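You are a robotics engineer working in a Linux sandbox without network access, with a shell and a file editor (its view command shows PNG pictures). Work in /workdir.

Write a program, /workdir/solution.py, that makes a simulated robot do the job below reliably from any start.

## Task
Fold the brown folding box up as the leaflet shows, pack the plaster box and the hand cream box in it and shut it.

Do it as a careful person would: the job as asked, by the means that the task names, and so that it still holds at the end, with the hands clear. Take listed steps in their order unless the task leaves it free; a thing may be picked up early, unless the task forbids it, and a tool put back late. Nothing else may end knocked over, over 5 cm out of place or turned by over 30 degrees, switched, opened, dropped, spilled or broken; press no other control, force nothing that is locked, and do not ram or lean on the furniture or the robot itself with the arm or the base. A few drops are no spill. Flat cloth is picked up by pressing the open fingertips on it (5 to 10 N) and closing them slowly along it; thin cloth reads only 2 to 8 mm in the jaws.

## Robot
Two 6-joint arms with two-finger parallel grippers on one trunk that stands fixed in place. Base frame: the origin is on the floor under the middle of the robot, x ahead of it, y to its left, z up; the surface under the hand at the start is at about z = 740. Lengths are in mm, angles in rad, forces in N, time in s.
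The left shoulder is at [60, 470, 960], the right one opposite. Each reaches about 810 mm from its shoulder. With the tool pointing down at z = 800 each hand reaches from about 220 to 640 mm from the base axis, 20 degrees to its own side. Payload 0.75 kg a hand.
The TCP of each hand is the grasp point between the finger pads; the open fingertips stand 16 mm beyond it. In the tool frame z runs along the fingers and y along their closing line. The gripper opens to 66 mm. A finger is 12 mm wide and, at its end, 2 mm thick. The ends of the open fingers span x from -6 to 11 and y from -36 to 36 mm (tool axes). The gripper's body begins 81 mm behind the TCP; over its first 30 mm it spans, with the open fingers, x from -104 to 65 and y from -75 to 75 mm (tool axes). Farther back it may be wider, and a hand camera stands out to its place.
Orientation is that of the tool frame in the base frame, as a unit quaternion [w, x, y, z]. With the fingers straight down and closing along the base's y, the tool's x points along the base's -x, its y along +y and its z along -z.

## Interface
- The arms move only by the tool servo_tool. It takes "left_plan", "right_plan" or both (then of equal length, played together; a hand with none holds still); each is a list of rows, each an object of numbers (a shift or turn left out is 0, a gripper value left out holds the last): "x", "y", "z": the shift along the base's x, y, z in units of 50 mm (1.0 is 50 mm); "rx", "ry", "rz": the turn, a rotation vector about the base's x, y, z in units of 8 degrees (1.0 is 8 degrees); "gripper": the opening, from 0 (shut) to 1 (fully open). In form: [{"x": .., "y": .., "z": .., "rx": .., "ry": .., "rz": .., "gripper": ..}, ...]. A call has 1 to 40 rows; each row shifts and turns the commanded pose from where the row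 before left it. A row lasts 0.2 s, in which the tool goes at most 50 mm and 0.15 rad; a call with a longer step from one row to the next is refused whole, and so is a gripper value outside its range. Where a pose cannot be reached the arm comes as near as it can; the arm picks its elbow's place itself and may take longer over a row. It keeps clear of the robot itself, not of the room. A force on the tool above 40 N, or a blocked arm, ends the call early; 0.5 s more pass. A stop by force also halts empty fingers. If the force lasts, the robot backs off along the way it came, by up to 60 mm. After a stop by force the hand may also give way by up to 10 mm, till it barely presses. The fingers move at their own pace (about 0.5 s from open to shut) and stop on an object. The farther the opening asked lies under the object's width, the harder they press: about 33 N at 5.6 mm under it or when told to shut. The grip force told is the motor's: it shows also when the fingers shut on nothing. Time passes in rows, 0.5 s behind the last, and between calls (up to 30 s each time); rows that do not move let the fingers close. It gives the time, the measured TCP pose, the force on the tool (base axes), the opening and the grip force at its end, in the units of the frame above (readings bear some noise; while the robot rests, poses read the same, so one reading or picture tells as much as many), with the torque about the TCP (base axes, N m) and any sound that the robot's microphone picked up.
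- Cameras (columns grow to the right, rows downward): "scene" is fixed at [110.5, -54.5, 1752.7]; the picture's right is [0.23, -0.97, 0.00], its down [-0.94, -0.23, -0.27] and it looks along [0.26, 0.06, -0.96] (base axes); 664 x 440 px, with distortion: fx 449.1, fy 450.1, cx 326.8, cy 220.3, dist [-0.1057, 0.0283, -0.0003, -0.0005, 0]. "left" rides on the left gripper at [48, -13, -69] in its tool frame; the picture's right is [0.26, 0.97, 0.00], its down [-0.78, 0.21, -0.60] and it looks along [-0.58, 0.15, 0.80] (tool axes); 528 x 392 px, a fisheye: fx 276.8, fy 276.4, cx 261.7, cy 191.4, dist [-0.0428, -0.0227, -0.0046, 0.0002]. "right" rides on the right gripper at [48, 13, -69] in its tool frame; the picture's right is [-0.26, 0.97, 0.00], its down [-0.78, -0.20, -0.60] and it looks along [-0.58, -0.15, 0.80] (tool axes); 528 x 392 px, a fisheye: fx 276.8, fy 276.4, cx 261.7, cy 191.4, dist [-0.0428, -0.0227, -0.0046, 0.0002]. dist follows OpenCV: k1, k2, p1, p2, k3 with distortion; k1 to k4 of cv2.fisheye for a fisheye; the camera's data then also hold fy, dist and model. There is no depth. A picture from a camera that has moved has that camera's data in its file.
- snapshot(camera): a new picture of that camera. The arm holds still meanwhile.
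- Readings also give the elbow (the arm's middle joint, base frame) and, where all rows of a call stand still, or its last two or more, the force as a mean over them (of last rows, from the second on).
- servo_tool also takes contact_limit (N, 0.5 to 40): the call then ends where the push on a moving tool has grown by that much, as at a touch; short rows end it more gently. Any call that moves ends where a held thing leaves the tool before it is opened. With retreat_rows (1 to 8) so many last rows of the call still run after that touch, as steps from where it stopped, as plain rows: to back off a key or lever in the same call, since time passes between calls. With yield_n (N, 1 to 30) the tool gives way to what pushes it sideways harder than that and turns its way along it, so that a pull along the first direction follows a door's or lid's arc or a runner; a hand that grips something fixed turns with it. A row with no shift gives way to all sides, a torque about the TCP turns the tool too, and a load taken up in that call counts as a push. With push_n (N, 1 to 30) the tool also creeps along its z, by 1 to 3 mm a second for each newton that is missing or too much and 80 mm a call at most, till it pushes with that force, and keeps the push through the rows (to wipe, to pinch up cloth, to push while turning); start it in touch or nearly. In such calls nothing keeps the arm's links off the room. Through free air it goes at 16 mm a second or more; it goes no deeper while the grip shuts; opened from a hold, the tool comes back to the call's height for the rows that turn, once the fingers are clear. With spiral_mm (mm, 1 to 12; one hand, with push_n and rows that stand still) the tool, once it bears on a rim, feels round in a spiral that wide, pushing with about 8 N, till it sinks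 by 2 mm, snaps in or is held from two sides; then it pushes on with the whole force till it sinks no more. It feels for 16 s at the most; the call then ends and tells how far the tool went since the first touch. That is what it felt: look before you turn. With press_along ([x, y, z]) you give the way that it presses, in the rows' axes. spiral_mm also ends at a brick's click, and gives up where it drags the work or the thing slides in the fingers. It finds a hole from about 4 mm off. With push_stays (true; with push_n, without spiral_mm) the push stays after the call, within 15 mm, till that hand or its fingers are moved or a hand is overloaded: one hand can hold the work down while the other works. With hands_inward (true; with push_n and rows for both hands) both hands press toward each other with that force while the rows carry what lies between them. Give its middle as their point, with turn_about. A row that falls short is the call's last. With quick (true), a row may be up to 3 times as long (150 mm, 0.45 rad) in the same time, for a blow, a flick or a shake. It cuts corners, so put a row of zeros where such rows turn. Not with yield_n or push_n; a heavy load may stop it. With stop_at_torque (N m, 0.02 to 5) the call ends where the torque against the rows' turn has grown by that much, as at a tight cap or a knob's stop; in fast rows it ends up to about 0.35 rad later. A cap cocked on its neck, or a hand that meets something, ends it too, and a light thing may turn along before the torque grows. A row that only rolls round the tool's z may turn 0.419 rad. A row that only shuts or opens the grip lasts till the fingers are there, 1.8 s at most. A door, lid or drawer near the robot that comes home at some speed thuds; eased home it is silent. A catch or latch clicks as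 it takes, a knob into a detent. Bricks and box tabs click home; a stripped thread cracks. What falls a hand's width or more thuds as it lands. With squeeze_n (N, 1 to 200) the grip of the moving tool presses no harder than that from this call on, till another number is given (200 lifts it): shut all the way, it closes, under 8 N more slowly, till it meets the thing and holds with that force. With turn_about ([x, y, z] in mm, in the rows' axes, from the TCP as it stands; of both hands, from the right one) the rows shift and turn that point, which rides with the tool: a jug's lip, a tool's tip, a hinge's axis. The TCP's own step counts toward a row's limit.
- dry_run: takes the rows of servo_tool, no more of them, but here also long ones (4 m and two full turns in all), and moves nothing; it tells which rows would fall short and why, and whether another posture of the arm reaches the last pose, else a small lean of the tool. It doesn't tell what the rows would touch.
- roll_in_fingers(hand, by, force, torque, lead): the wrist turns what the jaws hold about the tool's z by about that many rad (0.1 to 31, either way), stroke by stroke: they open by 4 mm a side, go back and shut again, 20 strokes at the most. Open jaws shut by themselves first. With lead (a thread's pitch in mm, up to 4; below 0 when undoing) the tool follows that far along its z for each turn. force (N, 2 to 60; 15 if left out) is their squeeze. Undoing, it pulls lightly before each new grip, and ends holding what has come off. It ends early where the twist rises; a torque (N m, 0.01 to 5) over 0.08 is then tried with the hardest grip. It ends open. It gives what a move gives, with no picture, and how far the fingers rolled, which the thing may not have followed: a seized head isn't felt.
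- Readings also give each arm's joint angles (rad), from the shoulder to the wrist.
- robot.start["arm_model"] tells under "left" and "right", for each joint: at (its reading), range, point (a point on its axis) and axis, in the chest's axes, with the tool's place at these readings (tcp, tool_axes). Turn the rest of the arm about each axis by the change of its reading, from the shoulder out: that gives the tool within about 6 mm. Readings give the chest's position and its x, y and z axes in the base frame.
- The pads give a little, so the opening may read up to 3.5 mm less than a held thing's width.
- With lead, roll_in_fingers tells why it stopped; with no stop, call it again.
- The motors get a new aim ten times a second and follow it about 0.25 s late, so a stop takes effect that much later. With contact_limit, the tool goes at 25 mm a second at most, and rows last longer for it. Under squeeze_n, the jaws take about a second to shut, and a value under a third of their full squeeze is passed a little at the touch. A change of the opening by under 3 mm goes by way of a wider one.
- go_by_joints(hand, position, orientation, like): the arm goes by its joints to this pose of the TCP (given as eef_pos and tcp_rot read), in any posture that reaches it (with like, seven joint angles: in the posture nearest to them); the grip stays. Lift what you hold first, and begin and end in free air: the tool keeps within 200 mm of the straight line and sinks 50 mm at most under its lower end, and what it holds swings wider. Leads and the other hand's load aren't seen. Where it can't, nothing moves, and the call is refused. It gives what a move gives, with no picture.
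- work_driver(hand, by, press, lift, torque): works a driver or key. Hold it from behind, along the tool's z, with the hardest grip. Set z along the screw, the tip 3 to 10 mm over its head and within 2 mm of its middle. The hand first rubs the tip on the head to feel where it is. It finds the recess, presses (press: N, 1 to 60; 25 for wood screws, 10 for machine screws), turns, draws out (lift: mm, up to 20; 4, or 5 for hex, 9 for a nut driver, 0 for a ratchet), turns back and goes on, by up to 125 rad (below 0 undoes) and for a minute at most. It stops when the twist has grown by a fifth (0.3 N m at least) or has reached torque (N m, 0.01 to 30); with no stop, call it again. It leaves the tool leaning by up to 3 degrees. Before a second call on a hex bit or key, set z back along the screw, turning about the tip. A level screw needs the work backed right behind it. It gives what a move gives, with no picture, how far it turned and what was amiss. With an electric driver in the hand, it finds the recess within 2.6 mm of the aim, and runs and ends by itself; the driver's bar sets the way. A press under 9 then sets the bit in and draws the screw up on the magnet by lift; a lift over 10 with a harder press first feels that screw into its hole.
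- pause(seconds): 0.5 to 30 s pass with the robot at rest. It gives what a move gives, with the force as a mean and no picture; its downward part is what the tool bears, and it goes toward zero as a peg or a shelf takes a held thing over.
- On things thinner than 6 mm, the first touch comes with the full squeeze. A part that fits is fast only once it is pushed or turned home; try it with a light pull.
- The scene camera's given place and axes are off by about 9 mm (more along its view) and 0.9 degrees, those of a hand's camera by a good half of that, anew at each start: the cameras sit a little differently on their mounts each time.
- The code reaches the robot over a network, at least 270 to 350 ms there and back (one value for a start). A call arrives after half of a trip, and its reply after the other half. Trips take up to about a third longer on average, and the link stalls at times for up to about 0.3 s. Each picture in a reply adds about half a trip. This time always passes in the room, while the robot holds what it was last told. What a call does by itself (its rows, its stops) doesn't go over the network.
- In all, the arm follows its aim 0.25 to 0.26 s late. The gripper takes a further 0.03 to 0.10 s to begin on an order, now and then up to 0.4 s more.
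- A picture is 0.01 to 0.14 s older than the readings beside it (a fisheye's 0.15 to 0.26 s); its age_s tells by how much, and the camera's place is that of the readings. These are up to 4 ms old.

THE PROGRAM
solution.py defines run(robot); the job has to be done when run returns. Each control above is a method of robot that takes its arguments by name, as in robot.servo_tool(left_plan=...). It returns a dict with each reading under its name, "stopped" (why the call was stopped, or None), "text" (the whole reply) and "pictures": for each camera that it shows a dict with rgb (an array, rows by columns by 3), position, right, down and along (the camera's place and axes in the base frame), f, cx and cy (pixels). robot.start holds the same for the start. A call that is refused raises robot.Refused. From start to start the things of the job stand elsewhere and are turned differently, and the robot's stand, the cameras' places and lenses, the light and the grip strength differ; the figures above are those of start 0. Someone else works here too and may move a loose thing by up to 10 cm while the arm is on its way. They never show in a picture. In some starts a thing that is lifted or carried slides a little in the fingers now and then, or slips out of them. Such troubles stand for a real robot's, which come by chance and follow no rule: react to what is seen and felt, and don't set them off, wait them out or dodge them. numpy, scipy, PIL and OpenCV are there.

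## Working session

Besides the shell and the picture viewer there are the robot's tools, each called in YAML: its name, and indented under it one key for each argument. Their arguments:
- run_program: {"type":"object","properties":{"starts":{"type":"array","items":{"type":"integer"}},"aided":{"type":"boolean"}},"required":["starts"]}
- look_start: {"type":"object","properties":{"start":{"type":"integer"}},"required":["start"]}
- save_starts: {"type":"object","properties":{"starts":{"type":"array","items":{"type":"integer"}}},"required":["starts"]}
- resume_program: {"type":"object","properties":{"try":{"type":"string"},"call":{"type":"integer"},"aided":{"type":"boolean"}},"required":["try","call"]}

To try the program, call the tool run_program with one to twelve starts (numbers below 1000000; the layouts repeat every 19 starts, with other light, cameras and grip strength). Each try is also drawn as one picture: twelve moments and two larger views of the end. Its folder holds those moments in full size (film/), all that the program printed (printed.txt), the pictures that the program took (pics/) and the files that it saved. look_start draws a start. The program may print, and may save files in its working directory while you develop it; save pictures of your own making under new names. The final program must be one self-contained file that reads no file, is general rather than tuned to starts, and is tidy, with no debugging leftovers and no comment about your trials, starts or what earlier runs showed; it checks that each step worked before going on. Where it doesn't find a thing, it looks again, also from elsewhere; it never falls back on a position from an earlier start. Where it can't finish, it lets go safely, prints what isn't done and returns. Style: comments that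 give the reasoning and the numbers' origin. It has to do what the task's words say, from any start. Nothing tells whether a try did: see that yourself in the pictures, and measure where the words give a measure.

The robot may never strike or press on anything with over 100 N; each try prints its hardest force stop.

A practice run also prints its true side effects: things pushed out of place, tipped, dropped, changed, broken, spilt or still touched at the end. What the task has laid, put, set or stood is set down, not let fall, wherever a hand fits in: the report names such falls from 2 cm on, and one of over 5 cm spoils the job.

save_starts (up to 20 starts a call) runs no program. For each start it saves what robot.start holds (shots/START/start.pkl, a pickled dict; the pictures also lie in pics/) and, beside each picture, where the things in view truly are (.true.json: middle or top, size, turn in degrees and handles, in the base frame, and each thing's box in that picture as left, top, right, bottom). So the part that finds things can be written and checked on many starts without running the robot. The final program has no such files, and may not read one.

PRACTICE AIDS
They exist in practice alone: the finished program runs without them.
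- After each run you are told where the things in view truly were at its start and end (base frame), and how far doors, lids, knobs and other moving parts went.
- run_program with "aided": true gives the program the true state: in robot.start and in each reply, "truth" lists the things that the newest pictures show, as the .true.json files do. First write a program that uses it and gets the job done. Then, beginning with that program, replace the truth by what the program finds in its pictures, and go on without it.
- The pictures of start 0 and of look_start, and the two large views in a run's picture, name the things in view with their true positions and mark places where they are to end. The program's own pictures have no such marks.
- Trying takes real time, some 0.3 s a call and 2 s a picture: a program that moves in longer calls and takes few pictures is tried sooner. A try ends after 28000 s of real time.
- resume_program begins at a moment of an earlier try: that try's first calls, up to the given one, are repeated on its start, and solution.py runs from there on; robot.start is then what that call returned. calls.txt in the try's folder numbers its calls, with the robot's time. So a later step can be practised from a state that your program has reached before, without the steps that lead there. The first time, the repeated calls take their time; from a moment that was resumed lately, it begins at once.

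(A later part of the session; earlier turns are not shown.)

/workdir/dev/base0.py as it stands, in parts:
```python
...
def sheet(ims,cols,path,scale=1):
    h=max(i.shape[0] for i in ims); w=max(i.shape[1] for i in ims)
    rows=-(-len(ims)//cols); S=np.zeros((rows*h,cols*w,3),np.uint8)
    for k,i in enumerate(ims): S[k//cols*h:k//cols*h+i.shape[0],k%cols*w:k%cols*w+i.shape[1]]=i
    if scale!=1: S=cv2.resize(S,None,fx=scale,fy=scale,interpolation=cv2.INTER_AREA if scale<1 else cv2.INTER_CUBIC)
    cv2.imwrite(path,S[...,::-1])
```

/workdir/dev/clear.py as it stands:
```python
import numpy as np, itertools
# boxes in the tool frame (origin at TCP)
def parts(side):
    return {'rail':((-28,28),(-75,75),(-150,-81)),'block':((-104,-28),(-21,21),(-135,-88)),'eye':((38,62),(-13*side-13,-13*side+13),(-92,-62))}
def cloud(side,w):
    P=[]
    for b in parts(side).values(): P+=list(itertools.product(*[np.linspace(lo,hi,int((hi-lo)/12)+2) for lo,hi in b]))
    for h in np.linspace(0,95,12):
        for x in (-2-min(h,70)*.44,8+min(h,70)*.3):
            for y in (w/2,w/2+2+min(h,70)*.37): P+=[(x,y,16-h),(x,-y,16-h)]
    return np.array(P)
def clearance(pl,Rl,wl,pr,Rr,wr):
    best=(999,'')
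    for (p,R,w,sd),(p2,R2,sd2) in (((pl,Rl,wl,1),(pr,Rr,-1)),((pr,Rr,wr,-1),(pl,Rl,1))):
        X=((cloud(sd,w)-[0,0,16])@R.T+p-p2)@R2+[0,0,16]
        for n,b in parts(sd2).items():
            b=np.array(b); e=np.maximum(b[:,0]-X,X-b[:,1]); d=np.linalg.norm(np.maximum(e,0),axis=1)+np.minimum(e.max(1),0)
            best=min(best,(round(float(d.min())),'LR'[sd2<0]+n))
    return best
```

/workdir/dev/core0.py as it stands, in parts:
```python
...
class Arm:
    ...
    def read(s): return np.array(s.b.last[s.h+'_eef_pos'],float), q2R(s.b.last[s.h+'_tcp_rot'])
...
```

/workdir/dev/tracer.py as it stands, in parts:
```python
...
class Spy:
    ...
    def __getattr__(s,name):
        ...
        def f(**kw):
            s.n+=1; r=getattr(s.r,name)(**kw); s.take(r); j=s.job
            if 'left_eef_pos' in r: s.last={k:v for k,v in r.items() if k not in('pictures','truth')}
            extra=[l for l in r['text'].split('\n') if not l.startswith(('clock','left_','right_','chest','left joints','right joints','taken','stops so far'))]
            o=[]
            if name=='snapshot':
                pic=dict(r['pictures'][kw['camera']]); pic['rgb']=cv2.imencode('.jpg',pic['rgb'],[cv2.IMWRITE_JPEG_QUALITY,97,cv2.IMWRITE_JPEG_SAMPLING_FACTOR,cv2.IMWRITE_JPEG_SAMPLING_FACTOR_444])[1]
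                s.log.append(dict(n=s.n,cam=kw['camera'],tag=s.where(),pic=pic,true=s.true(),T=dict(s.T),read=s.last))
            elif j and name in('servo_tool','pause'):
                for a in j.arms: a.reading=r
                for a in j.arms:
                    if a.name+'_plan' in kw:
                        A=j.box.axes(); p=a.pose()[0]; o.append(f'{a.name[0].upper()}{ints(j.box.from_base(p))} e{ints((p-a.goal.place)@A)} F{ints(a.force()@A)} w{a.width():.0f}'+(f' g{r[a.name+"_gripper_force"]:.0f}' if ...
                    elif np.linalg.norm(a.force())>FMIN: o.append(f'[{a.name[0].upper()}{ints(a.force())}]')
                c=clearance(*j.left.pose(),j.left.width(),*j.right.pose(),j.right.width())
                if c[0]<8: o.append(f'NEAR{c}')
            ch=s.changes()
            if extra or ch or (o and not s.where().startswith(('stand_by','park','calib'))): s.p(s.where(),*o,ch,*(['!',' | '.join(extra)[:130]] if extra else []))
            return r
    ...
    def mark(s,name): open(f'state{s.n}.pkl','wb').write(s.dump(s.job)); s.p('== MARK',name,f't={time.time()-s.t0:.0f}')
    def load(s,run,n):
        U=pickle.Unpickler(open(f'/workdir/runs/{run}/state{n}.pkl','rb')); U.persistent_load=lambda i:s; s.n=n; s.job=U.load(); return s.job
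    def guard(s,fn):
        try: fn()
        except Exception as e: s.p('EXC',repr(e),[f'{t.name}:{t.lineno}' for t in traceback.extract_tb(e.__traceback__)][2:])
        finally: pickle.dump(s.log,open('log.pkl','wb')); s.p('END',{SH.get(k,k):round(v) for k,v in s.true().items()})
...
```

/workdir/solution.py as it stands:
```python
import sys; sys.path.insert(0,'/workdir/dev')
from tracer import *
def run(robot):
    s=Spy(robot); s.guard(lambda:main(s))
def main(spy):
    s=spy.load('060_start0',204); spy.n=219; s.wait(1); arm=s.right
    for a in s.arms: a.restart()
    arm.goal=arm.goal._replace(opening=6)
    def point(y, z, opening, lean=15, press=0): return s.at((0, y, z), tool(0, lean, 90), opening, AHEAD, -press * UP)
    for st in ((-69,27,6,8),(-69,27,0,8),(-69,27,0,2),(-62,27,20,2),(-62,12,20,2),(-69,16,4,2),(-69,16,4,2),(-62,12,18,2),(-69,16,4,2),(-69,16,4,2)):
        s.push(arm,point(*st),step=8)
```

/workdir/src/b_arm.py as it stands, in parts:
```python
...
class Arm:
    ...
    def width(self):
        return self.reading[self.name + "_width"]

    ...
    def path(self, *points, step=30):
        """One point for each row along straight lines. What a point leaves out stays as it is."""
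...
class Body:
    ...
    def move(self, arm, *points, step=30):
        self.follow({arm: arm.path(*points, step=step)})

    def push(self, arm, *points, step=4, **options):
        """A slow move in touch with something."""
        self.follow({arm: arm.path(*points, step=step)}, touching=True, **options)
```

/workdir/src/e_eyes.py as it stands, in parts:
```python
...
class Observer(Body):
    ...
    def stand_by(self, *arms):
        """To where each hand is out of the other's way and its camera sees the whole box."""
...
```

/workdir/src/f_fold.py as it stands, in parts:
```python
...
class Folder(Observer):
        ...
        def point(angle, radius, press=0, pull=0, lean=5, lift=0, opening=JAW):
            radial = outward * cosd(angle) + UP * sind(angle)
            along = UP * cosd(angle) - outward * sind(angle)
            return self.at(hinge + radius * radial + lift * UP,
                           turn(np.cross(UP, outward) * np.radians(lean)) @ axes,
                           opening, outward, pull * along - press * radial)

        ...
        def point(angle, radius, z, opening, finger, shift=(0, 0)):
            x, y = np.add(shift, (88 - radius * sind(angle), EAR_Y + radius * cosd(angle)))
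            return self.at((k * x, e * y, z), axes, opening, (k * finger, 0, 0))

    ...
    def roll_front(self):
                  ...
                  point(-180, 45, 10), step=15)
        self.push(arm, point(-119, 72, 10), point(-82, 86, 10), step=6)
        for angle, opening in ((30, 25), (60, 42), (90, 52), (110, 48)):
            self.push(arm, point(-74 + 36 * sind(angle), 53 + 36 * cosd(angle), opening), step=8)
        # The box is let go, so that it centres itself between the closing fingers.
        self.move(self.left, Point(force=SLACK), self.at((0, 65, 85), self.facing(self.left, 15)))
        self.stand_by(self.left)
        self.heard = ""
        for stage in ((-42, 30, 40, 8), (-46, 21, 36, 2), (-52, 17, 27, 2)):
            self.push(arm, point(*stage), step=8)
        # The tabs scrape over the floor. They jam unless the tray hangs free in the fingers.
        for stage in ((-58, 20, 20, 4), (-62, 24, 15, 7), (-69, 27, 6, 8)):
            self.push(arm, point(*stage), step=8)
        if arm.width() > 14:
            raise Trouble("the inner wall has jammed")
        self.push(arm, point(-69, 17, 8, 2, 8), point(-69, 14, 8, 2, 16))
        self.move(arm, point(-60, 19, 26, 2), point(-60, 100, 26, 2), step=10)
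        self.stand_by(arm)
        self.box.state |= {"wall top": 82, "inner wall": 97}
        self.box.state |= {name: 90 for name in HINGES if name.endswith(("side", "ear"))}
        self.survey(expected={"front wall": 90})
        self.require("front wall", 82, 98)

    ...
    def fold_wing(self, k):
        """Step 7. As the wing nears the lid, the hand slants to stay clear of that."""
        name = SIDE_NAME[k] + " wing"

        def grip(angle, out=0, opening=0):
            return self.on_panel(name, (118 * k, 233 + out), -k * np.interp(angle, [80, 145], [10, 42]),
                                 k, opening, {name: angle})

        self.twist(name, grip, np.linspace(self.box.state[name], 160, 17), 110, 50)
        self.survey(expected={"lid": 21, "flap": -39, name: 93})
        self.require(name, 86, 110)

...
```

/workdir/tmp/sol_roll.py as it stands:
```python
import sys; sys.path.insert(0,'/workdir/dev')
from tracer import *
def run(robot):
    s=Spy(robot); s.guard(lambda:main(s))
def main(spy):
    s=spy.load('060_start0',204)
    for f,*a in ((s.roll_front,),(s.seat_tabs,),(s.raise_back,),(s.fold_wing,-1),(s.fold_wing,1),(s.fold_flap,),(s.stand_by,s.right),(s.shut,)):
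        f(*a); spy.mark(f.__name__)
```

resume_program:
  try: "065_start0"
  call: 219
  aided: true

```text
start 0: the program ran to its end; ended at 579 s after 11 calls; force stops 0; side effects: order box front is still touched; order box inner is still touched; picture: runs/066_start0/film.png
truly, at the start (base frame, mm): brown folding box middle [420.0, 70.0, 741.0], turned 11.0 degrees; plaster box middle [569.0, -234.0, 751.0], turned 138.0 degrees; brown folding box inside top [420.0, 72.0, 743.0], turned 11.0 degrees; hand cream box middle [347.0, -199.0, 753.0], turned -101.0 degrees; brown folding box left back ear middle [290.0, 149.0, 741.0], turned to 0.0 degrees (shut 90.0, open 0.0); brown folding box left side middle [309.0, 48.0, 741.0], turned to -0.0 degrees (shut 90.0, open 0.0); brown folding box back wall middle [400.0, 172.0, 741.0], turned to -0.0 degrees (shut 90.0, open 0.0); brown folding box left lid wing middle [280.0, 251.0, 741.0], turned to 0.0 degrees (shut 90.0, open 0.0); brown folding box lid middle [381.0, 268.0, 741.0], turned to 0.0 degrees (shut 90.0, open 0.0); brown folding box left front ear middle [329.0, -52.0, 741.0], turned to -0.0 degrees (shut 90.0, open 0.0); brown folding box inner wall middle [452.0, -89.0, 741.0], turned to -0.0 degrees (shut 90.0, open 0.0); brown folding box front wall middle [440.0, -31.0, 741.0], turned to -0.0 degrees (shut 90.0, open 0.0); brown folding box right back ear middle [511.0, 193.0, 741.0], turned to 0.0 degrees (shut 90.0, open 0.0); brown folding box wall top middle [446.0, -60.0, 741.0], turned to -0.0 degrees (shut 90.0, open 0.0); brown folding box right side middle [531.0, 92.0, 741.0], turned to -0.0 degrees (shut 90.0, open 0.0); yellow-taped parcel middle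 [338.0, -435.0, 761.0], turned -93.0 degrees
truly, at the end (base frame, mm): brown folding box middle [400.0, 74.0, 741.0], turned 3.0 degrees; plaster box middle [569.0, -234.0, 751.0], turned 138.0 degrees; brown folding box inside top [400.0, 76.0, 743.0], turned 3.0 degrees; hand cream box middle [347.0, -199.0, 753.0], turned -101.0 degrees; brown folding box wall top middle [404.0, 0.0, 796.0], turned to 70.7 degrees (shut 90.0, open 0.0); brown folding box inner wall middle [404.0, 6.0, 771.0], turned to 103.9 degrees (shut 90.0, open 0.0); brown folding box front wall middle [404.0, -3.0, 768.0], turned to 89.5 degrees (shut 90.0, open 0.0); brown folding box right front ear middle [461.0, 4.0, 768.0], turned to 89.6 degrees (shut 90.0, open 0.0); brown folding box left front ear middle [347.0, -2.0, 768.0], turned to 89.6 degrees (shut 90.0, open 0.0); brown folding box right side middle [486.0, 79.0, 768.0], turned to 90.2 degrees (shut 90.0, open 0.0); brown folding box left side middle [314.0, 70.0, 768.0], turned to 90.2 degrees (shut 90.0, open 0.0); brown folding box left back ear middle [339.0, 145.0, 768.0], turned to 88.0 degrees (shut 90.0, open 0.0); brown folding box right back ear middle [453.0, 152.0, 768.0], turned to 86.9 degrees (shut 90.0, open 0.0); brown folding box back wall middle [395.0, 177.0, 741.0], turned to -0.0 degrees (shut 90.0, open 0.0); brown folding box lid middle [390.0, 275.0, 741.0], turned to 0.0 degrees (shut 90.0, open 0.0); brown folding box left lid wing middle [287.0, 273.0, 742.0], turned to 0.2 degrees (shut 90.0, open 0.0)
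truly, parts that move: brown folding box left back ear turns from 90 (shut) to 0 (open) degrees: 0 at the start, 0 to 89 on the way, 88 at the end; brown folding box left side turns from 90 (shut) to 0 (open) degrees: -0 at the start, -0 to 90.3 on the way, 90.2 at the end; brown folding box back wall turns from 90 (shut) to 0 (open) degrees: -0 at the start, -0.8 to 3 on the way, -0 at the end; brown folding box left lid wing turns from 90 (shut) to 0 (open) degrees: 0 at the start, 0 to 0.2 on the way, 0.2 at the end; brown folding box lid turns from 90 (shut) to 0 (open) degrees: 0 at the start, -0.1 to 2.2 on the way, 0 at the end; brown folding box left front ear turns from 90 (shut) to 0 (open) degrees: -0 at the start, -0 to 90.2 on the way, 89.6 at the end; brown folding box inner wall turns from 90 (shut) to 0 (open) degrees: -0 at the start, -0 to 103.9 on the way, 103.9 at the end; brown folding box front wall turns from 90 (shut) to 0 (open) degrees: -0 at the start, -0 to 90.5 on the way, 89.5 at the end
```

```bash
cd /workdir; A=213 W=150 dev/lg 066
```

```text
## /workdir/runs/066_start0
220  front=89 top=75 inner=96 NS=90 NFE=90 NBE=88 FS=90 FFE=90 FBE=87 box(395,67,3,1) cream(347,-199,13,-101,0) plaster(569,-234,11,138,0)
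221  R(6,-70,30) e(3,2,3) F(0,1,0) w14 g22 box(397,70,3,1)
222  R(5,-69,32) e(2,0,5) F(-2,-4,-1) w14 g22 
223  R(7,-67,40) e(4,2,13) F(-3,-5,0) w14 g21 back=3 lid=2 box(399,72,2,6)
224  R(3,-71,34) e(0,1,7) F(3,4,3) w20 inner=79 back=-0 lid=0 box(398,68,2,0)
225  R(5,-69,25) e(2,3,14) F(-2,-1,2) w20 top=82
226  R(6,-68,29) e(3,3,13) F(-5,-5,0) w12 g26 top=72 inner=102 box(400,73,3,2)
227  R(6,-68,29) e(3,3,13) F(-3,-5,1) w12 g25 
228  R(8,-66,26) e(5,5,15) F(-3,-2,1) w18 box(400,74,3,0)
229  R(8,-66,26) e(5,5,10) F(2,1,4) w11 g21 box(400,76,3,0)
230  R(8,-67,26) e(5,4,10) F(1,1,3) w11 g21 inner=104
230 END {'front': 90, 'top': 71, 'inner': 104, 'back': 0, 'lid': 0, 'NS': 90, 'NFE': 90, 'NBE': 88, 'NW': 0, 'FS': 90, 'FFE': 90, 'FBE': 87, 'FW': 0, 
```

```bash
cd /workdir; python3 - <<'E'
p='src/f_fold.py'; s=open(p).read()
old=s[s.index("        for stage in ((-42, 30"):s.index("        self.stand_by(arm)\n        self.box.state |= {\"wall top\": 82")]
new='''        # The tabs scrape over the floor. They jam unless the grip is low and the tray hangs in it.
        for stage in ((-42, 30, 40, 8), (-46, 20, 36, 2), (-52, 11, 27, 2), (-58, 12, 20, 3),
                      (-62, 15, 15, 4), (-69, 18, 2, 4)):
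            self.push(arm, point(*stage), step=8)
        for _ in range(4):
            if arm.width() > 9.5:
                self.push(arm, point(-67, 14, arm.width() + 4, 2), Point(), point(-67, 9, 16, 2))
                self.push(arm, point(-69, 13, 2, 3))
        self.push(arm, point(-69, 10, 2, 2))
        self.move(arm, point(-60, 14, 26, 2), point(-60, 100, 26, 2), step=10)
'''
open(p,'w').write(s.replace(old,new))
E
sed -i "s/ w{a.width():.0f}'+/ w{a.width():.{int(a.width()<13)}f}'+/" dev/tracer.py; cp tmp/sol_roll.py solution.py
```

```text
(no output)
```

resume_program:
  try: "060_start0"
  call: 204
  aided: true

```text
start 0: the program ran to its end; ended at 697 s after 65 calls; force stops 0; side effects: order box roll is still touched; picture: runs/067_start0/film.png
truly, at the start (base frame, mm): brown folding box middle [420.0, 70.0, 741.0], turned 11.0 degrees; plaster box middle [569.0, -234.0, 751.0], turned 138.0 degrees; brown folding box inside top [420.0, 72.0, 743.0], turned 11.0 degrees; hand cream box middle [347.0, -199.0, 753.0], turned -101.0 degrees; brown folding box left back ear middle [290.0, 149.0, 741.0], turned to 0.0 degrees (shut 90.0, open 0.0); brown folding box left side middle [309.0, 48.0, 741.0], turned to -0.0 degrees (shut 90.0, open 0.0); brown folding box back wall middle [400.0, 172.0, 741.0], turned to -0.0 degrees (shut 90.0, open 0.0); brown folding box left lid wing middle [280.0, 251.0, 741.0], turned to 0.0 degrees (shut 90.0, open 0.0); brown folding box lid middle [381.0, 268.0, 741.0], turned to 0.0 degrees (shut 90.0, open 0.0); brown folding box left front ear middle [329.0, -52.0, 741.0], turned to -0.0 degrees (shut 90.0, open 0.0); brown folding box inner wall middle [452.0, -89.0,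 741.0], turned to -0.0 degrees (shut 90.0, open 0.0); brown folding box front wall middle [440.0, -31.0, 741.0], turned to -0.0 degrees (shut 90.0, open 0.0); brown folding box right back ear middle [511.0, 193.0, 741.0], turned to 0.0 degrees (shut 90.0, open 0.0); brown folding box wall top middle [446.0, -60.0, 741.0], turned to -0.0 degrees (shut 90.0, open 0.0); brown folding box right side middle [531.0, 92.0, 741.0], turned to -0.0 degrees (shut 90.0, open 0.0); yellow-taped parcel middle [338.0, -435.0, 761.0], turned -93.0 degrees
truly, at the end (base frame, mm): brown folding box middle [402.0, 62.0, 741.0], turned 5.0 degrees; plaster box middle [569.0, -234.0, 751.0], turned 138.0 degrees; brown folding box inside top [402.0, 64.0, 743.0], turned 5.0 degrees; hand cream box middle [347.0, -199.0, 753.0], turned -101.0 degrees; brown folding box wall top middle [408.0, -11.0, 794.0], turned to 94.9 degrees (shut 90.0, open 0.0); brown folding box front wall middle [408.0, -14.0, 768.0], turned to 89.5 degrees (shut 90.0, open 0.0); brown folding box inner wall middle [408.0, -7.0, 768.0], turned to 84.4 degrees (shut 90.0, open 0.0); brown folding box left front ear middle [351.0, -16.0, 768.0], turned to 89.6 degrees (shut 90.0, open 0.0); brown folding box left side middle [316.0, 55.0, 768.0], turned to 90.2 degrees (shut 90.0, open 0.0); brown folding box lid flap middle [385.0, 251.0, 924.0], turned to -24.5 degrees (shut 90.0, open 0.0); brown folding box right side middle [488.0, 70.0, 768.0], turned to 90.2 degrees (shut 90.0, open 0.0); brown folding box left back ear middle [339.0, 131.0, 768.0], turned to 88.9 degrees (shut 90.0, open 0.0); brown folding box right back ear middle [452.0, 141.0, 768.0], turned to 87.9 degrees (shut 90.0, open 0.0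); brown folding box back wall middle [394.0, 157.0, 761.0], turned to 45.6 degrees (shut 90.0, open 0.0); brown folding box left lid wing middle [309.0, 181.0, 856.0], turned to 89.2 degrees (shut 90.0, open 0.0); brown folding box lid middle [389.0, 205.0, 845.0], turned to 20.0 degrees (shut 90.0, open 0.0)
truly, parts that move: brown folding box left back ear turns from 90 (shut) to 0 (open) degrees: 0 at the start, 0 to 89.1 on the way, 88.9 at the end; brown folding box left side turns from 90 (shut) to 0 (open) degrees: -0 at the start, -0 to 90.3 on the way, 90.2 at the end; brown folding box back wall turns from 90 (shut) to 0 (open) degrees: -0 at the start, -1.8 to 90.5 on the way, 45.6 at the end; brown folding box left lid wing turns from 90 (shut) to 0 (open) degrees: 0 at the start, -0.1 to 149.9 on the way, 89.2 at the end; brown folding box lid turns from 90 (shut) to 0 (open) degrees: 0 at the start, -0.6 to 51.2 on the way, 20 at the end; brown folding box left front ear turns from 90 (shut) to 0 (open) degrees: -0 at the start, -0 to 90.3 on the way, 89.6 at the end; brown folding box inner wall turns from 90 (shut) to 0 (open) degrees: -0 at the start, -0 to 109.3 on the way, 84.4 at the end; brown folding box front wall turns from 90 (shut) to 0 (open) degrees: -0 at the start, -0 to 90.5 on the way, 89.5 at the end
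```

```bash
cd /workdir; A=213 W=150 dev/lg 067
```

```text
## /workdir/runs/067_start0
213 roll_front:197 R(5,-59,34) e(2,3,7) F(-4,-6,7) w41 inner=22
214 roll_front:197 R(6,-59,27) e(3,5,7) F(3,4,3) w36 g3 inner=38 ! stopped in row 2 (right hand): the held thing left the tool; the commanded pose is 
215 roll_front:197 L(1,117,127) e(1,0,-1) F(-2,0,1) R(1,-65,17) e(-2,-1,-2) F(2,3,3) w36 inner=46 box(395,65,3,0)
216 roll_front:197 R(3,-66,16) e(0,0,5) F(-3,-4,3) w30 g4 inner=55 box(396,67,3,0) ! stopped in row 2 (right hand): the held thing left the tool; the 
217 roll_front:197 L(-1,117,127) e(-1,0,-1) F(3,-1,-1) R(5,-62,14) e(2,4,4) F(-5,-6,4) w26 g3 inner=60 box(398,73,3,0)
218 roll_front:197 R(3,-66,14) e(0,2,3) F(5,6,0) w23 g16 inner=64 box(396,71,3,0)
219 roll_front:197 R(4,-68,16) e(1,2,2) F(2,3,-2) w19 g18 top=84 inner=82
220 roll_front:197 R(4,-68,19) e(1,2,1) F(3,3,-1) w12.2 g27 front=89 top=72 inner=102
221 roll_front:200 R(3,-73,10) e(0,2,1) F(-3,-3,1) w16 
222 roll_front:201 R(4,-69,13) e(1,1,0) F(1,1,-2) w8.7 g16 inner=109 box(396,74,3,1)
223 roll_front:202 R(3,-69,10) e(0,1,0) F(-4,-5,1) w8.7 g16 
224 roll_front:203 R(4,-72,101) e(1,1,1) F(0,-1,-2) w26 top=77 inner=102
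228    see err [-2.7 -1.1  0.7] front 90/90~1 115/116 60/61 173/181
228 == MARK roll_front t=32
229 hold_front:217 R(-2,-72,68) e(-2,0,1) F(-2,-2,1) w64 
230 hold_front:218 R(0,-72,57) e(0,1,0) F(1,3,22) w65 top=81 inner=99 ! heard: click, click
234    see err [-2.7 -1.   0.8] 113/115 61/63 175/178
234 == MARK seat_tabs t=37
235 raise_back:241 R(2,-74,21) e(-1,-1,-1) F(1,0,1) w36 
236 raise_back:242 R(2,-74,19) e(-1,-1,-3) F(-2,0,0) w8.6 g21 
237 raise_back:243 R(3,-79,23) e(0,-1,-2) F(4,4,-1) w8.6 g21 back=-2 box(399,70,3,11)
238 raise_back:244 L(-1,301,11) e(-1,1,-1) F(0,1,1) w50 
239 raise_back:245 L(0,298,55) e(0,0,0) F(0,0,-2) w50 lid=2
240 raise_back:246 R(3,-75,18) e(0,-2,-4) F(-1,-3,10) w8.6 g21 lid=10 flap=2 box(399,72,2,1)
241 raise_back:247 L(2,40,218) e(2,0,-1) F(-3,3,0) w50 [R(1,-2,12)] back=90 lid=13
242 raise_back:248 [R(0,-1,12)] 
243 raise_back:249 L(1,238,160) e(1,-1,0) F(0,-1,2) w50 lid=1
244 raise_back:250 R(4,-72,24) e(1,1,2) F(0,0,-2) w36 
245 raise_back:251 R(4,-73,81) e(1,0,1) F(0,-1,-1) w36 
246 hold_front:217 R(0,-73,67) e(0,0,-1) F(3,4,-3) w64 
247 hold_front:218 R(-1,-72,57) e(-1,0,0) F(3,1,22) w64 top=87 inner=92
248 raise_back:254 L(0,-51,154) e(0,0,0) F(-3,3,1) w50 [R(2,1,24)] top=92 inner=87 lid=51
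249 raise_back:256 [R(1,0,24)] 
250 raise_back:257 L(0,229,260) e(0,0,0) F(0,0,-2) w50 [R(2,2,22)] back=47 lid=27
254    see err [-2.7 -0.8  0.8] back 47/46~1 lid 26/27~1 187/203 41/42 205/209
254 == MARK raise_back t=85
255 twist:267 L(-122,177,243) e(-1,1,-1) F(2,-1,1) w50 [R(0,1,20)] 
258    see err [-2.5 -1.3  0.8] back 45/46~1 lid 28/27~1 167/169 38/39 201/209
259 twist:269 L(-121,147,137) e(0,2,0) F(1,0,1) w50 [R(0,0,21)] 
260 twist:270 L(-122,146,135) e(-1,1,-2) F(-1,-1,1) w1.8 g33 [R(0,0,21)] 
261 twist:273 L(-51,131,139) e(-4,-1,0) F(-1,-3,-2) w3.0 g33 [R(2,1,18)] top=95 inner=85 lid=19 flap=-45 NW=149 box(401,64,5,0)
262 twist:274 [R(1,0,20)] 
263 twist:276 L(-78,112,148) e(-1,3,0) F(0,-1,2) w2.1 g33 [R(3,2,18)] lid=17 flap=-24 NW=96
264 twist:277 L(-77,108,150) e(0,-1,2) F(0,1,0) w25 [R(1,1,20)] lid=20 NW=89
265 twist:278 L(-76,141,252) e(1,-1,-1) F(0,0,-2) w25 [R(0,1,20)] 
269    see err [-2.2  0.2  0.9] lid 22/20~0 flap -29/-24~1 NW 84/89~2 269/274 40/40 217/222
269 EXC Trouble('the near wing is at 84 degrees') ['main:8', 'fold_wing:297', 'require:121']
269 END {'front': 90, 'top': 95, 'inner': 84, 'back': 46, 'lid': 20, 'flap': -24, 'NS': 90, 'NFE': 90, 'NBE': 89, 'NW': 89, 'FS': 90, 'FFE': 90, 'FBE'
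```

```bash
cd /workdir; sed -i 's/self.require(name, 86, 110)/self.require(name, 80, 110)/' src/f_fold.py; cat > solution.py <<'E'
import sys; sys.path.insert(0,'/workdir/dev')
from tracer import *
def run(robot):
    s=Spy(robot); s.guard(lambda:main(s))
def main(spy):
    s=spy.load('067_start0',254)
    for f,*a in ((s.fold_wing,-1),(s.fold_wing,1),(s.fold_flap,),(s.stand_by,s.right),(s.shut,)):
        f(*a); spy.mark(f.__name__)
E
```

```text
(no output)
```

resume_program:
  try: "067_start0"
  call: 254
  aided: true

```text
start 0: the program ran to its end; ended at 827 s after 67 calls; force stops 0; side effects: none; picture: runs/068_start0/film.png
truly, at the start (base frame, mm): brown folding box middle [420.0, 70.0, 741.0], turned 11.0 degrees; plaster box middle [569.0, -234.0, 751.0], turned 138.0 degrees; brown folding box inside top [420.0, 72.0, 743.0], turned 11.0 degrees; hand cream box middle [347.0, -199.0, 753.0], turned -101.0 degrees; brown folding box left back ear middle [290.0, 149.0, 741.0], turned to 0.0 degrees (shut 90.0, open 0.0); brown folding box left side middle [309.0, 48.0, 741.0], turned to -0.0 degrees (shut 90.0, open 0.0); brown folding box back wall middle [400.0, 172.0, 741.0], turned to -0.0 degrees (shut 90.0, open 0.0); brown folding box left lid wing middle [280.0, 251.0, 741.0], turned to 0.0 degrees (shut 90.0, open 0.0); brown folding box lid middle [381.0, 268.0, 741.0], turned to 0.0 degrees (shut 90.0, open 0.0); brown folding box left front ear middle [329.0, -52.0, 741.0], turned to -0.0 degrees (shut 90.0, open 0.0); brown folding box inner wall middle [452.0, -89.0, 741.0], turned to -0.0 degrees (shut 90.0, open 0.0); brown folding box front wall middle [440.0, -31.0, 741.0], turned to -0.0 degrees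 (shut 90.0, open 0.0); brown folding box right back ear middle [511.0, 193.0, 741.0], turned to 0.0 degrees (shut 90.0, open 0.0); brown folding box wall top middle [446.0, -60.0, 741.0], turned to -0.0 degrees (shut 90.0, open 0.0); brown folding box right side middle [531.0, 92.0, 741.0], turned to -0.0 degrees (shut 90.0, open 0.0); yellow-taped parcel middle [338.0, -435.0, 761.0], turned -93.0 degrees
truly, at the end (base frame, mm): plaster box middle [569.0, -234.0, 751.0], turned 138.0 degrees; hand cream box middle [347.0, -199.0, 753.0], turned -101.0 degrees; brown folding box wall top middle [407.0, -17.0, 794.0], turned to 94.9 degrees (shut 90.0, open 0.0); brown folding box front wall middle [407.0, -20.0, 768.0], turned to 89.5 degrees (shut 90.0, open 0.0); brown folding box back wall middle [397.0, 134.0, 768.0], turned to 87.8 degrees (shut 90.0, open 0.0); brown folding box inner wall middle [406.0, -13.0, 768.0], turned to 84.3 degrees (shut 90.0, open 0.0); brown folding box lid flap middle [406.0, -9.0, 766.0], turned to 84.9 degrees (shut 90.0, open 0.0); brown folding box lid middle [402.0, 63.0, 791.0], turned to 94.9 degrees (shut 90.0, open 0.0); brown folding box left lid wing middle [320.0, 56.0, 771.0], turned to 89.4 degrees (shut 90.0, open 0.0); brown folding box right lid wing middle [483.0, 66.0, 771.0], turned to 92.9 degrees (shut 90.0, open 0.0); brown folding box left side middle [316.0, 51.0, 768.0], turned to 90.2 degrees (shut 90.0, open 0.0); brown folding box right side middle [488.0, 62.0, 768.0], turned to 90.2 degrees (shut 90.0, open 0.0); leaflet middle [736.0, 92.0, 873.0], turned -84.0 degrees; green face cloth middle [458.0, 533.0, 758.0], its own corners [[379.0, 535.0, 745.0], [461.0, 465.0, 743.0], [606.0, 580.0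, 743.0], [356.0, 582.0, 743.0]], 39% lying open; yellow-taped parcel middle [338.0, -435.0, 761.0], turned -93.0 degrees
truly, parts that move: brown folding box left back ear turns from 90 (shut) to 0 (open) degrees: 0 at the start, 0 to 90 on the way, 89.5 at the end; brown folding box left side turns from 90 (shut) to 0 (open) degrees: -0 at the start, -0 to 90.3 on the way, 90.2 at the end; brown folding box back wall turns from 90 (shut) to 0 (open) degrees: -0 at the start, -1.8 to 90.5 on the way, 87.8 at the end; brown folding box left lid wing turns from 90 (shut) to 0 (open) degrees: 0 at the start, -0.3 to 150.6 on the way, 89.4 at the end; brown folding box lid turns from 90 (shut) to 0 (open) degrees: 0 at the start, -0.6 to 94.9 on the way, 94.9 at the end; brown folding box left front ear turns from 90 (shut) to 0 (open) degrees: -0 at the start, -0 to 90.3 on the way, 89.6 at the end; brown folding box inner wall turns from 90 (shut) to 0 (open) degrees: -0 at the start, -0 to 109.3 on the way, 84.3 at the end; brown folding box front wall turns from 90 (shut) to 0 (open) degrees: -0 at the start, -0 to 90.5 on the way, 89.5 at the end
```

```bash
cd /workdir; A=261 W=170 dev/lg 068
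```

```text
## /workdir/runs/068_start0
261 twist:273 L(-51,130,141) e(-4,-2,1) F(-2,-2,1) w3.2 g33 [R(3,3,18)] top=94 inner=85 back=48 lid=17 flap=-48 NW=149 box(400,65,5,0)
262 twist:274 [R(1,0,20)] 
263 twist:276 L(-78,111,148) e(-1,3,0) F(0,0,2) w1.7 g33 [R(2,4,18)] flap=-26 NW=96
264 twist:277 L(-77,109,148) e(0,1,0) F(3,-2,0) w25 [R(2,1,20)] back=46 lid=20 NW=90
265 twist:278 L(-76,139,253) e(1,-1,0) F(0,0,-2) w25 [R(1,1,20)] 
269    see err [-1.8 -0.2  1. ] lid 22/20~0 flap -32/-26~1 NW 85/90~2 275/281 36/41 217/224
269 == MARK fold_wing t=35
270 twist:267 L(122,199,233) e(1,1,-1) F(-4,1,-1) w50 [R(1,2,21)] 
273    see err [-2.6 -0.5  0.9] back 44/46~1 lid 22/20~1 73/74 38/40 217/221
274 twist:269 L(122,157,133) e(1,1,0) F(2,0,2) w50 [R(2,1,21)] 
275 twist:270 L(121,157,132) e(0,1,-1) F(4,-1,1) w1.9 g33 [R(1,1,20)] back=44 lid=22
276 twist:273 L(49,148,136) e(2,4,0) F(4,-2,-1) w2.0 g34 [R(1,3,19)] back=40 lid=24 flap=-64 FW=156
277 twist:274 [R(0,0,20)] 
278 twist:276 L(79,125,148) e(2,4,0) F(-6,6,1) w2.1 g33 [R(2,1,20)] back=45 lid=18 flap=-36 FW=96
279 twist:277 L(77,121,148) e(0,0,0) F(3,-3,0) w25 [R(1,2,20)] lid=20 FW=93
280 twist:278 L(79,165,249) e(2,0,1) F(0,-1,0) w25 [R(2,1,20)] 
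284    see err [-2.1 -0.1  0.8] lid 22/20~0 flap -39/-36~2 FW 98/93~2 229/229 37/39 209/214
284 == MARK fold_wing t=67
285 twist:267 L(4,246,205) e(1,1,-1) F(0,0,1) w64 [R(2,2,20)] 
288    see err [-2.6 -0.3  0.6] back 44/45~1 lid 21/20~1 153/168 38/39 210/214
289 twist:269 L(3,189,175) e(0,1,-1) F(-2,1,1) w64 [R(2,2,19)] 
290 twist:270 L(4,188,175) e(1,0,-1) F(3,0,0) w1.8 g32 [R(2,1,20)] flap=-38
291 twist:273 L(4,190,155) e(1,-1,-1) F(1,3,0) w1.9 g33 [R(1,2,19)] back=31 lid=23 flap=97
292 twist:274 [R(2,2,19)] 
293 twist:276 L(4,198,164) e(1,-1,1) F(2,-4,0) w1.9 g34 [R(-1,0,20)] back=34 lid=20 flap=59
294 twist:277 L(3,199,163) e(0,0,0) F(0,-1,0) w25 [R(2,2,20)] flap=56
295 twist:278 L(3,174,222) e(0,0,-1) F(-1,0,-2) w25 [R(1,2,19)] 
299    see err [-2.7 -0.5  0.7] lid 6/20~0 flap 61/56~1 273/279 37/39 230/238
299 == MARK fold_flap t=96
300 stand_by:62 R(1,-117,128) e(1,0,0) F(3,2,0) w64 box(400,63,5,0)
300 == MARK stand_by t=98
301 shut:324 R(0,-86,25) e(0,-1,-1) F(-2,-2,1) w64 
302 shut:325 L(3,207,71) e(0,1,0) F(-2,1,2) back=27 lid=26
303 shut:326 L(3,78,70) e(0,2,-1) F(-2,2,1) back=83 lid=39
304 shut:327 L(5,52,64) e(2,0,2) F(-1,3,3) back=90 lid=64 FBE=90
306    see err [-2.8 -0.8  0.3] lid 65/64~1 flap 15/56~10 17/35 152/161
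307 shut:334 R(1,-90,107) e(1,0,0) F(-3,-2,0) w64 
308 shut:336 R(2,-62,80) e(2,-3,-2) F(-4,-6,1) w64 lid=66 flap=114
309 shut:337 L(5,50,60) e(2,0,5) F(-4,7,8) R(2,-69,61) e(2,-5,-5) F(1,-2,0) w64 lid=73 flap=108 box(402,62,4,0)
310 shut:339 R(0,-102,73) e(0,0,0) F(3,2,-1) w64 lid=76 flap=98
312    see err [-2.7 -0.5  0.7] lid 76/76~0 flap 103/98~5 71/73 181/188
313 shut:342 L(4,48,52) e(1,0,2) F(-2,4,4) lid=86 flap=94 box(403,59,4,0)
314 shut:343 R(0,-61,83) e(0,-1,0) F(-3,-2,1) w64 
315 shut:344 R(-2,-61,51) e(-2,-1,-6) F(1,0,2) w64 back=88 lid=95 flap=85
316 shut:345 L(4,100,144) e(1,0,0) F(3,-3,-2) 
321    see err [-2.9  0.6  0.9] lid 87/95~0 flap 68/85~8 82/87 112/113 232/238
321 == MARK shut t=133
321 END {'front': 90, 'top': 95, 'inner': 84, 'back': 88, 'lid': 95, 'flap': 85, 'NS': 90, 'NFE': 90, 'NBE': 90, 'NW': 89, 'FS': 90, 'FFE': 90, 'FBE': 90, 'FW': 93, 'x': 
```

```bash
cd /workdir; cat dev/lay.py; python3 dev/lay.py; cat dev/clear.py; cat dev/t17.py
```

```text
from vis0 import *
ims=[]
for k in range(19):
    T={}
    for c in ('left','right','scene'):
        for t in json.load(open(f'/workdir/shots/{k}/pics/000_{c}.true.json'))['things']: T[t['name'].replace('brown folding ','')]=t
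    im=np.full((200,400,3),255,np.uint8); px=lambda P:np.int32(np.c_[(620-P[:,1])/3,(720-P[:,0])/3])
    c0,R0=boxpose(T)
    for cc,RR,col in ((np.array([375,10,0]),np.eye(3),(0,200,0)),(c0,R0,(150,90,30))):
        for n,p in PANELS.items(): cv2.polylines(im,[px(np.array(p[3])@RR[:2,:2].T+cc[:2])],True,col,1)
    s=f'{k} box {c0[:2].round()} {np.degrees(logR(R0)[2]):.0f}'
    for n,t in T.items():
        if not n.startswith('box') and 'size' in t:
            P=(np.array([[1,1],[1,-1],[-1,-1],[-1,1]])*t['size'][:2]/2)@Rz(t['yaw'])[:2,:2].T+t['centre'][:2]
            cv2.fillPoly(im,[px(P)],(0,0,255) if 'plas' in n else (255,0,150) if 'cream' in n else (200,200,0)); s+=f' | {n[:7]} {t["centre"][:2]} {t["yaw"]}'
    cv2.putText(im,str(k),(5,20),0,.7,(0,0,0),2); cv2.rectangle(im,(0,0),(399,199),(0,0,0)); ims.append(im); print(s)
sheet(ims,4,'/workdir/tmp/a.png')
0 box [420.  70.] 11 | plaster [569.0, -234.0] 138.0 | hand cr [347.0, -199.0] -101.0 | yellow- [338.0, -435.0] -93.0
1 box [395. 141.] -1 | plaster [509.0, -233.0] -142.0 | hand cr [315.0, -154.0] -117.0 | green-t [338.0, -757.0] -89.0 | red-tap [338.0, -664.0] -88.0 | purple- [338.0, -571.0] -91.0 | orange- [338.0, -478.0] -87.0 | route b [515.0, -570.0] -90.0
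2 box [440.  -8.] 12 | plaster [527.0, -322.0] 170.0 | hand cr [338.0, -326.0] 142.0
3 box [420. 142.] -2 | plaster [514.0, -264.0] -161.0 | hand cr [370.0, -257.0] 52.0 | yellow- [338.0, -385.0] -93.0 | orange- [338.0, -478.0] -87.0
4 box [434. 161.] 12 | plaster [495.0, -186.0] 42.0 | hand cr [325.0, -140.0] -122.0 | yellow- [338.0, -335.0] -93.0
5 box [391. 131.] 18 | plaster [535.0, -159.0] 93.0 | hand cr [371.0, -178.0] 66.0 | yellow- [338.0, -335.0] -93.0
6 box [412.  75.] 28 | plaster [567.0, -120.0] -144.0 | hand cr [478.0, -262.0] 107.0 | yellow- [338.0, -385.0] -93.0
7 box [423.  -5.] -16 | plaster [566.0, -283.0] -97.0 | hand cr [392.0, -302.0] 133.0 | yellow- [338.0, -435.0] -93.0 | orange- [338.0, -528.0] -87.0 | purple- [338.0, -621.0] -91.0
8 box [420. 134.] -33 | plaster [509.0, -188.0] -29.0 | hand cr [346.0, -104.0] 2.0
9 box [422.  66.] 4 | plaster [495.0, -320.0] -171.0 | hand cr [576.0, -211.0] 147.0 | yellow- [388.0, -435.0] -93.0
10 box [427. 254.] -21 | plaster [455.0, -29.0] 104.0 | hand cr [352.0, -82.0] 105.0 | yellow- [338.0, -235.0] -93.0 | orange- [338.0, -328.0] -87.0
11 box [403. 169.] 10 | plaster [488.0, -129.0] 141.0 | hand cr [372.0, -137.0] -65.0
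12 box [425. 147.] 23 | plaster [501.0, -161.0] 13.0 | hand cr [357.0, -140.0] 13.0 | yellow- [338.0, -335.0] -93.0 | orange- [338.0, -428.0] -87.0
13 box [463. 143.] 22 | plaster [507.0, -172.0] -128.0 | hand cr [383.0, -90.0] 152.0 | yellow- [338.0, -335.0] -93.0 | orange- [338.0, -428.0] -87.0
14 box [420.  69.] -14 | plaster [548.0, -192.0] 93.0 | hand cr [367.0, -225.0] -145.0 | yellow- [388.0, -335.0] -93.0 | orange- [388.0, -428.0] -87.0
15 box [434.  48.] -10 | plaster [288.0, -292.0] 76.0 | hand cr [613.0, -180.0] 54.0 | yellow- [338.0, -435.0] -93.0
16 box [362.  34.] 5 | plaster [445.0, -274.0] 85.0 | hand cr [326.0, -396.0] -168.0 | yellow- [338.0, -485.0] -93.0 | orange- [338.0, -578.0] -87.0
17 box [354.  75.] -8 | plaster [633.0, -130.0] 8.0 | hand cr [405.0, -208.0] 169.0
18 box [392.  78.] 32 | plaster [474.0, -170.0] 173.0 | hand cr [366.0, -270.0] 68.0
import numpy as np, itertools
# boxes in the tool frame (origin at TCP)
def parts(side):
    return {'rail':((-28,28),(-75,75),(-150,-81)),'block':((-104,-28),(-21,21),(-135,-88)),'eye':((38,62),(-13*side-13,-13*side+13),(-92,-62))}
def cloud(side,w):
    P=[]
    for b in parts(side).values(): P+=list(itertools.product(*[np.linspace(lo,hi,int((hi-lo)/12)+2) for lo,hi in b]))
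    for h in np.linspace(0,95,12):
        for x in (-2-min(h,70)*.44,8+min(h,70)*.3):
            for y in (w/2,w/2+2+min(h,70)*.37): P+=[(x,y,16-h),(x,-y,16-h)]
    return np.array(P)
def clearance(pl,Rl,wl,pr,Rr,wr):
    best=(999,'')
    for (p,R,w,sd),(p2,R2,sd2) in (((pl,Rl,wl,1),(pr,Rr,-1)),((pr,Rr,wr,-1),(pl,Rl,1))):
        X=((cloud(sd,w)-[0,0,16])@R.T+p-p2)@R2+[0,0,16]
        for n,b in parts(sd2).items():
            b=np.array(b); e=np.maximum(b[:,0]-X,X-b[:,1]); d=np.linalg.norm(np.maximum(e,0),axis=1)+np.minimum(e.max(1),0)
            best=min(best,(round(float(d.min())),'LR'[sd2<0]+n))
    return best
import sys; sys.path[:0]=['/workdir/src','/workdir/dev']
from d_vision import *
from kin0 import boxpose,json,pickle,time,sheet
def overlay(v,*things):
    im=np.ascontiguousarray(v.lens['rgb']).copy()
    for t in things: cv2.drawContours(im,cv2.findContours(v.draw(t),cv2.RETR_LIST,cv2.CHAIN_APPROX_NONE)[0],-1,(0,255,0),1)
    return im
if __name__=='__main__':
  ims=[]
  for k in range(19):
    T={}
    for c in ('left','right','scene'):
        for t in json.load(open(f'/workdir/shots/{k}/pics/000_{c}.true.json'))['things']: T[t['name'].replace('brown folding ','')]=t
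    c0,R0=boxpose(T); d=pickle.load(open(f'/workdir/shots/{k}/start.pkl','rb')); s=str(k); t0=time.time()
    for cam in ('scene','right'):
        C=Camera(d['pictures'][cam],None if cam=='scene' else Arm(cam,d)); v=View(C,d['pictures'][cam]); s+=' ||'; th=[]
        for t in ([Box()] if cam=='scene' else [])+[Good(n,z) for n,z in GOODS.items()]:
            sc,p=v.search(t); t.state|=p; ok,n,sd=fit(t,[v],[(t.state,q,10) for q in ('x','y','yaw')],8); th.append(t)
            tr=np.r_[c0[:2],np.degrees(turn_vector(R0)[2])] if t.name not in GOODS else np.r_[T[t.name]['centre'][:2],T[t.name]['yaw']]
            e=np.array([t.state[q] for q in ('x','y','yaw')])-tr; e[2]=(e[2]+90)%180-90 if t.name in GOODS else e[2]
            s+=f' {sc:.2f} {e.round().astype(int)} {ok[0]}/{n[0]} |'
        if k in (7,13,10): ims.append(overlay(v,*th))
    print(s,round(time.time()-t0,1))
  sheet(ims,3,'/workdir/tmp/a.png',0.8)
```

```bash
cd /workdir/dev; sed -i 's/np.array(\[375,10,0\])/np.array([388,78,0])/' lay.py; python3 lay.py >/dev/null; cp ../tmp/a.png ../tmp/b.png; python3 - <<'E'
import cv2,sys
from base0 import sheet
ims=[cv2.imread(f'/workdir/shots/{k}/pics/000_scene.png')[...,::-1].copy() for k in (10,13,4,15)]
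sheet(ims,2,'/workdir/tmp/a.png',0.9)
E
```

```text
(no output)
```

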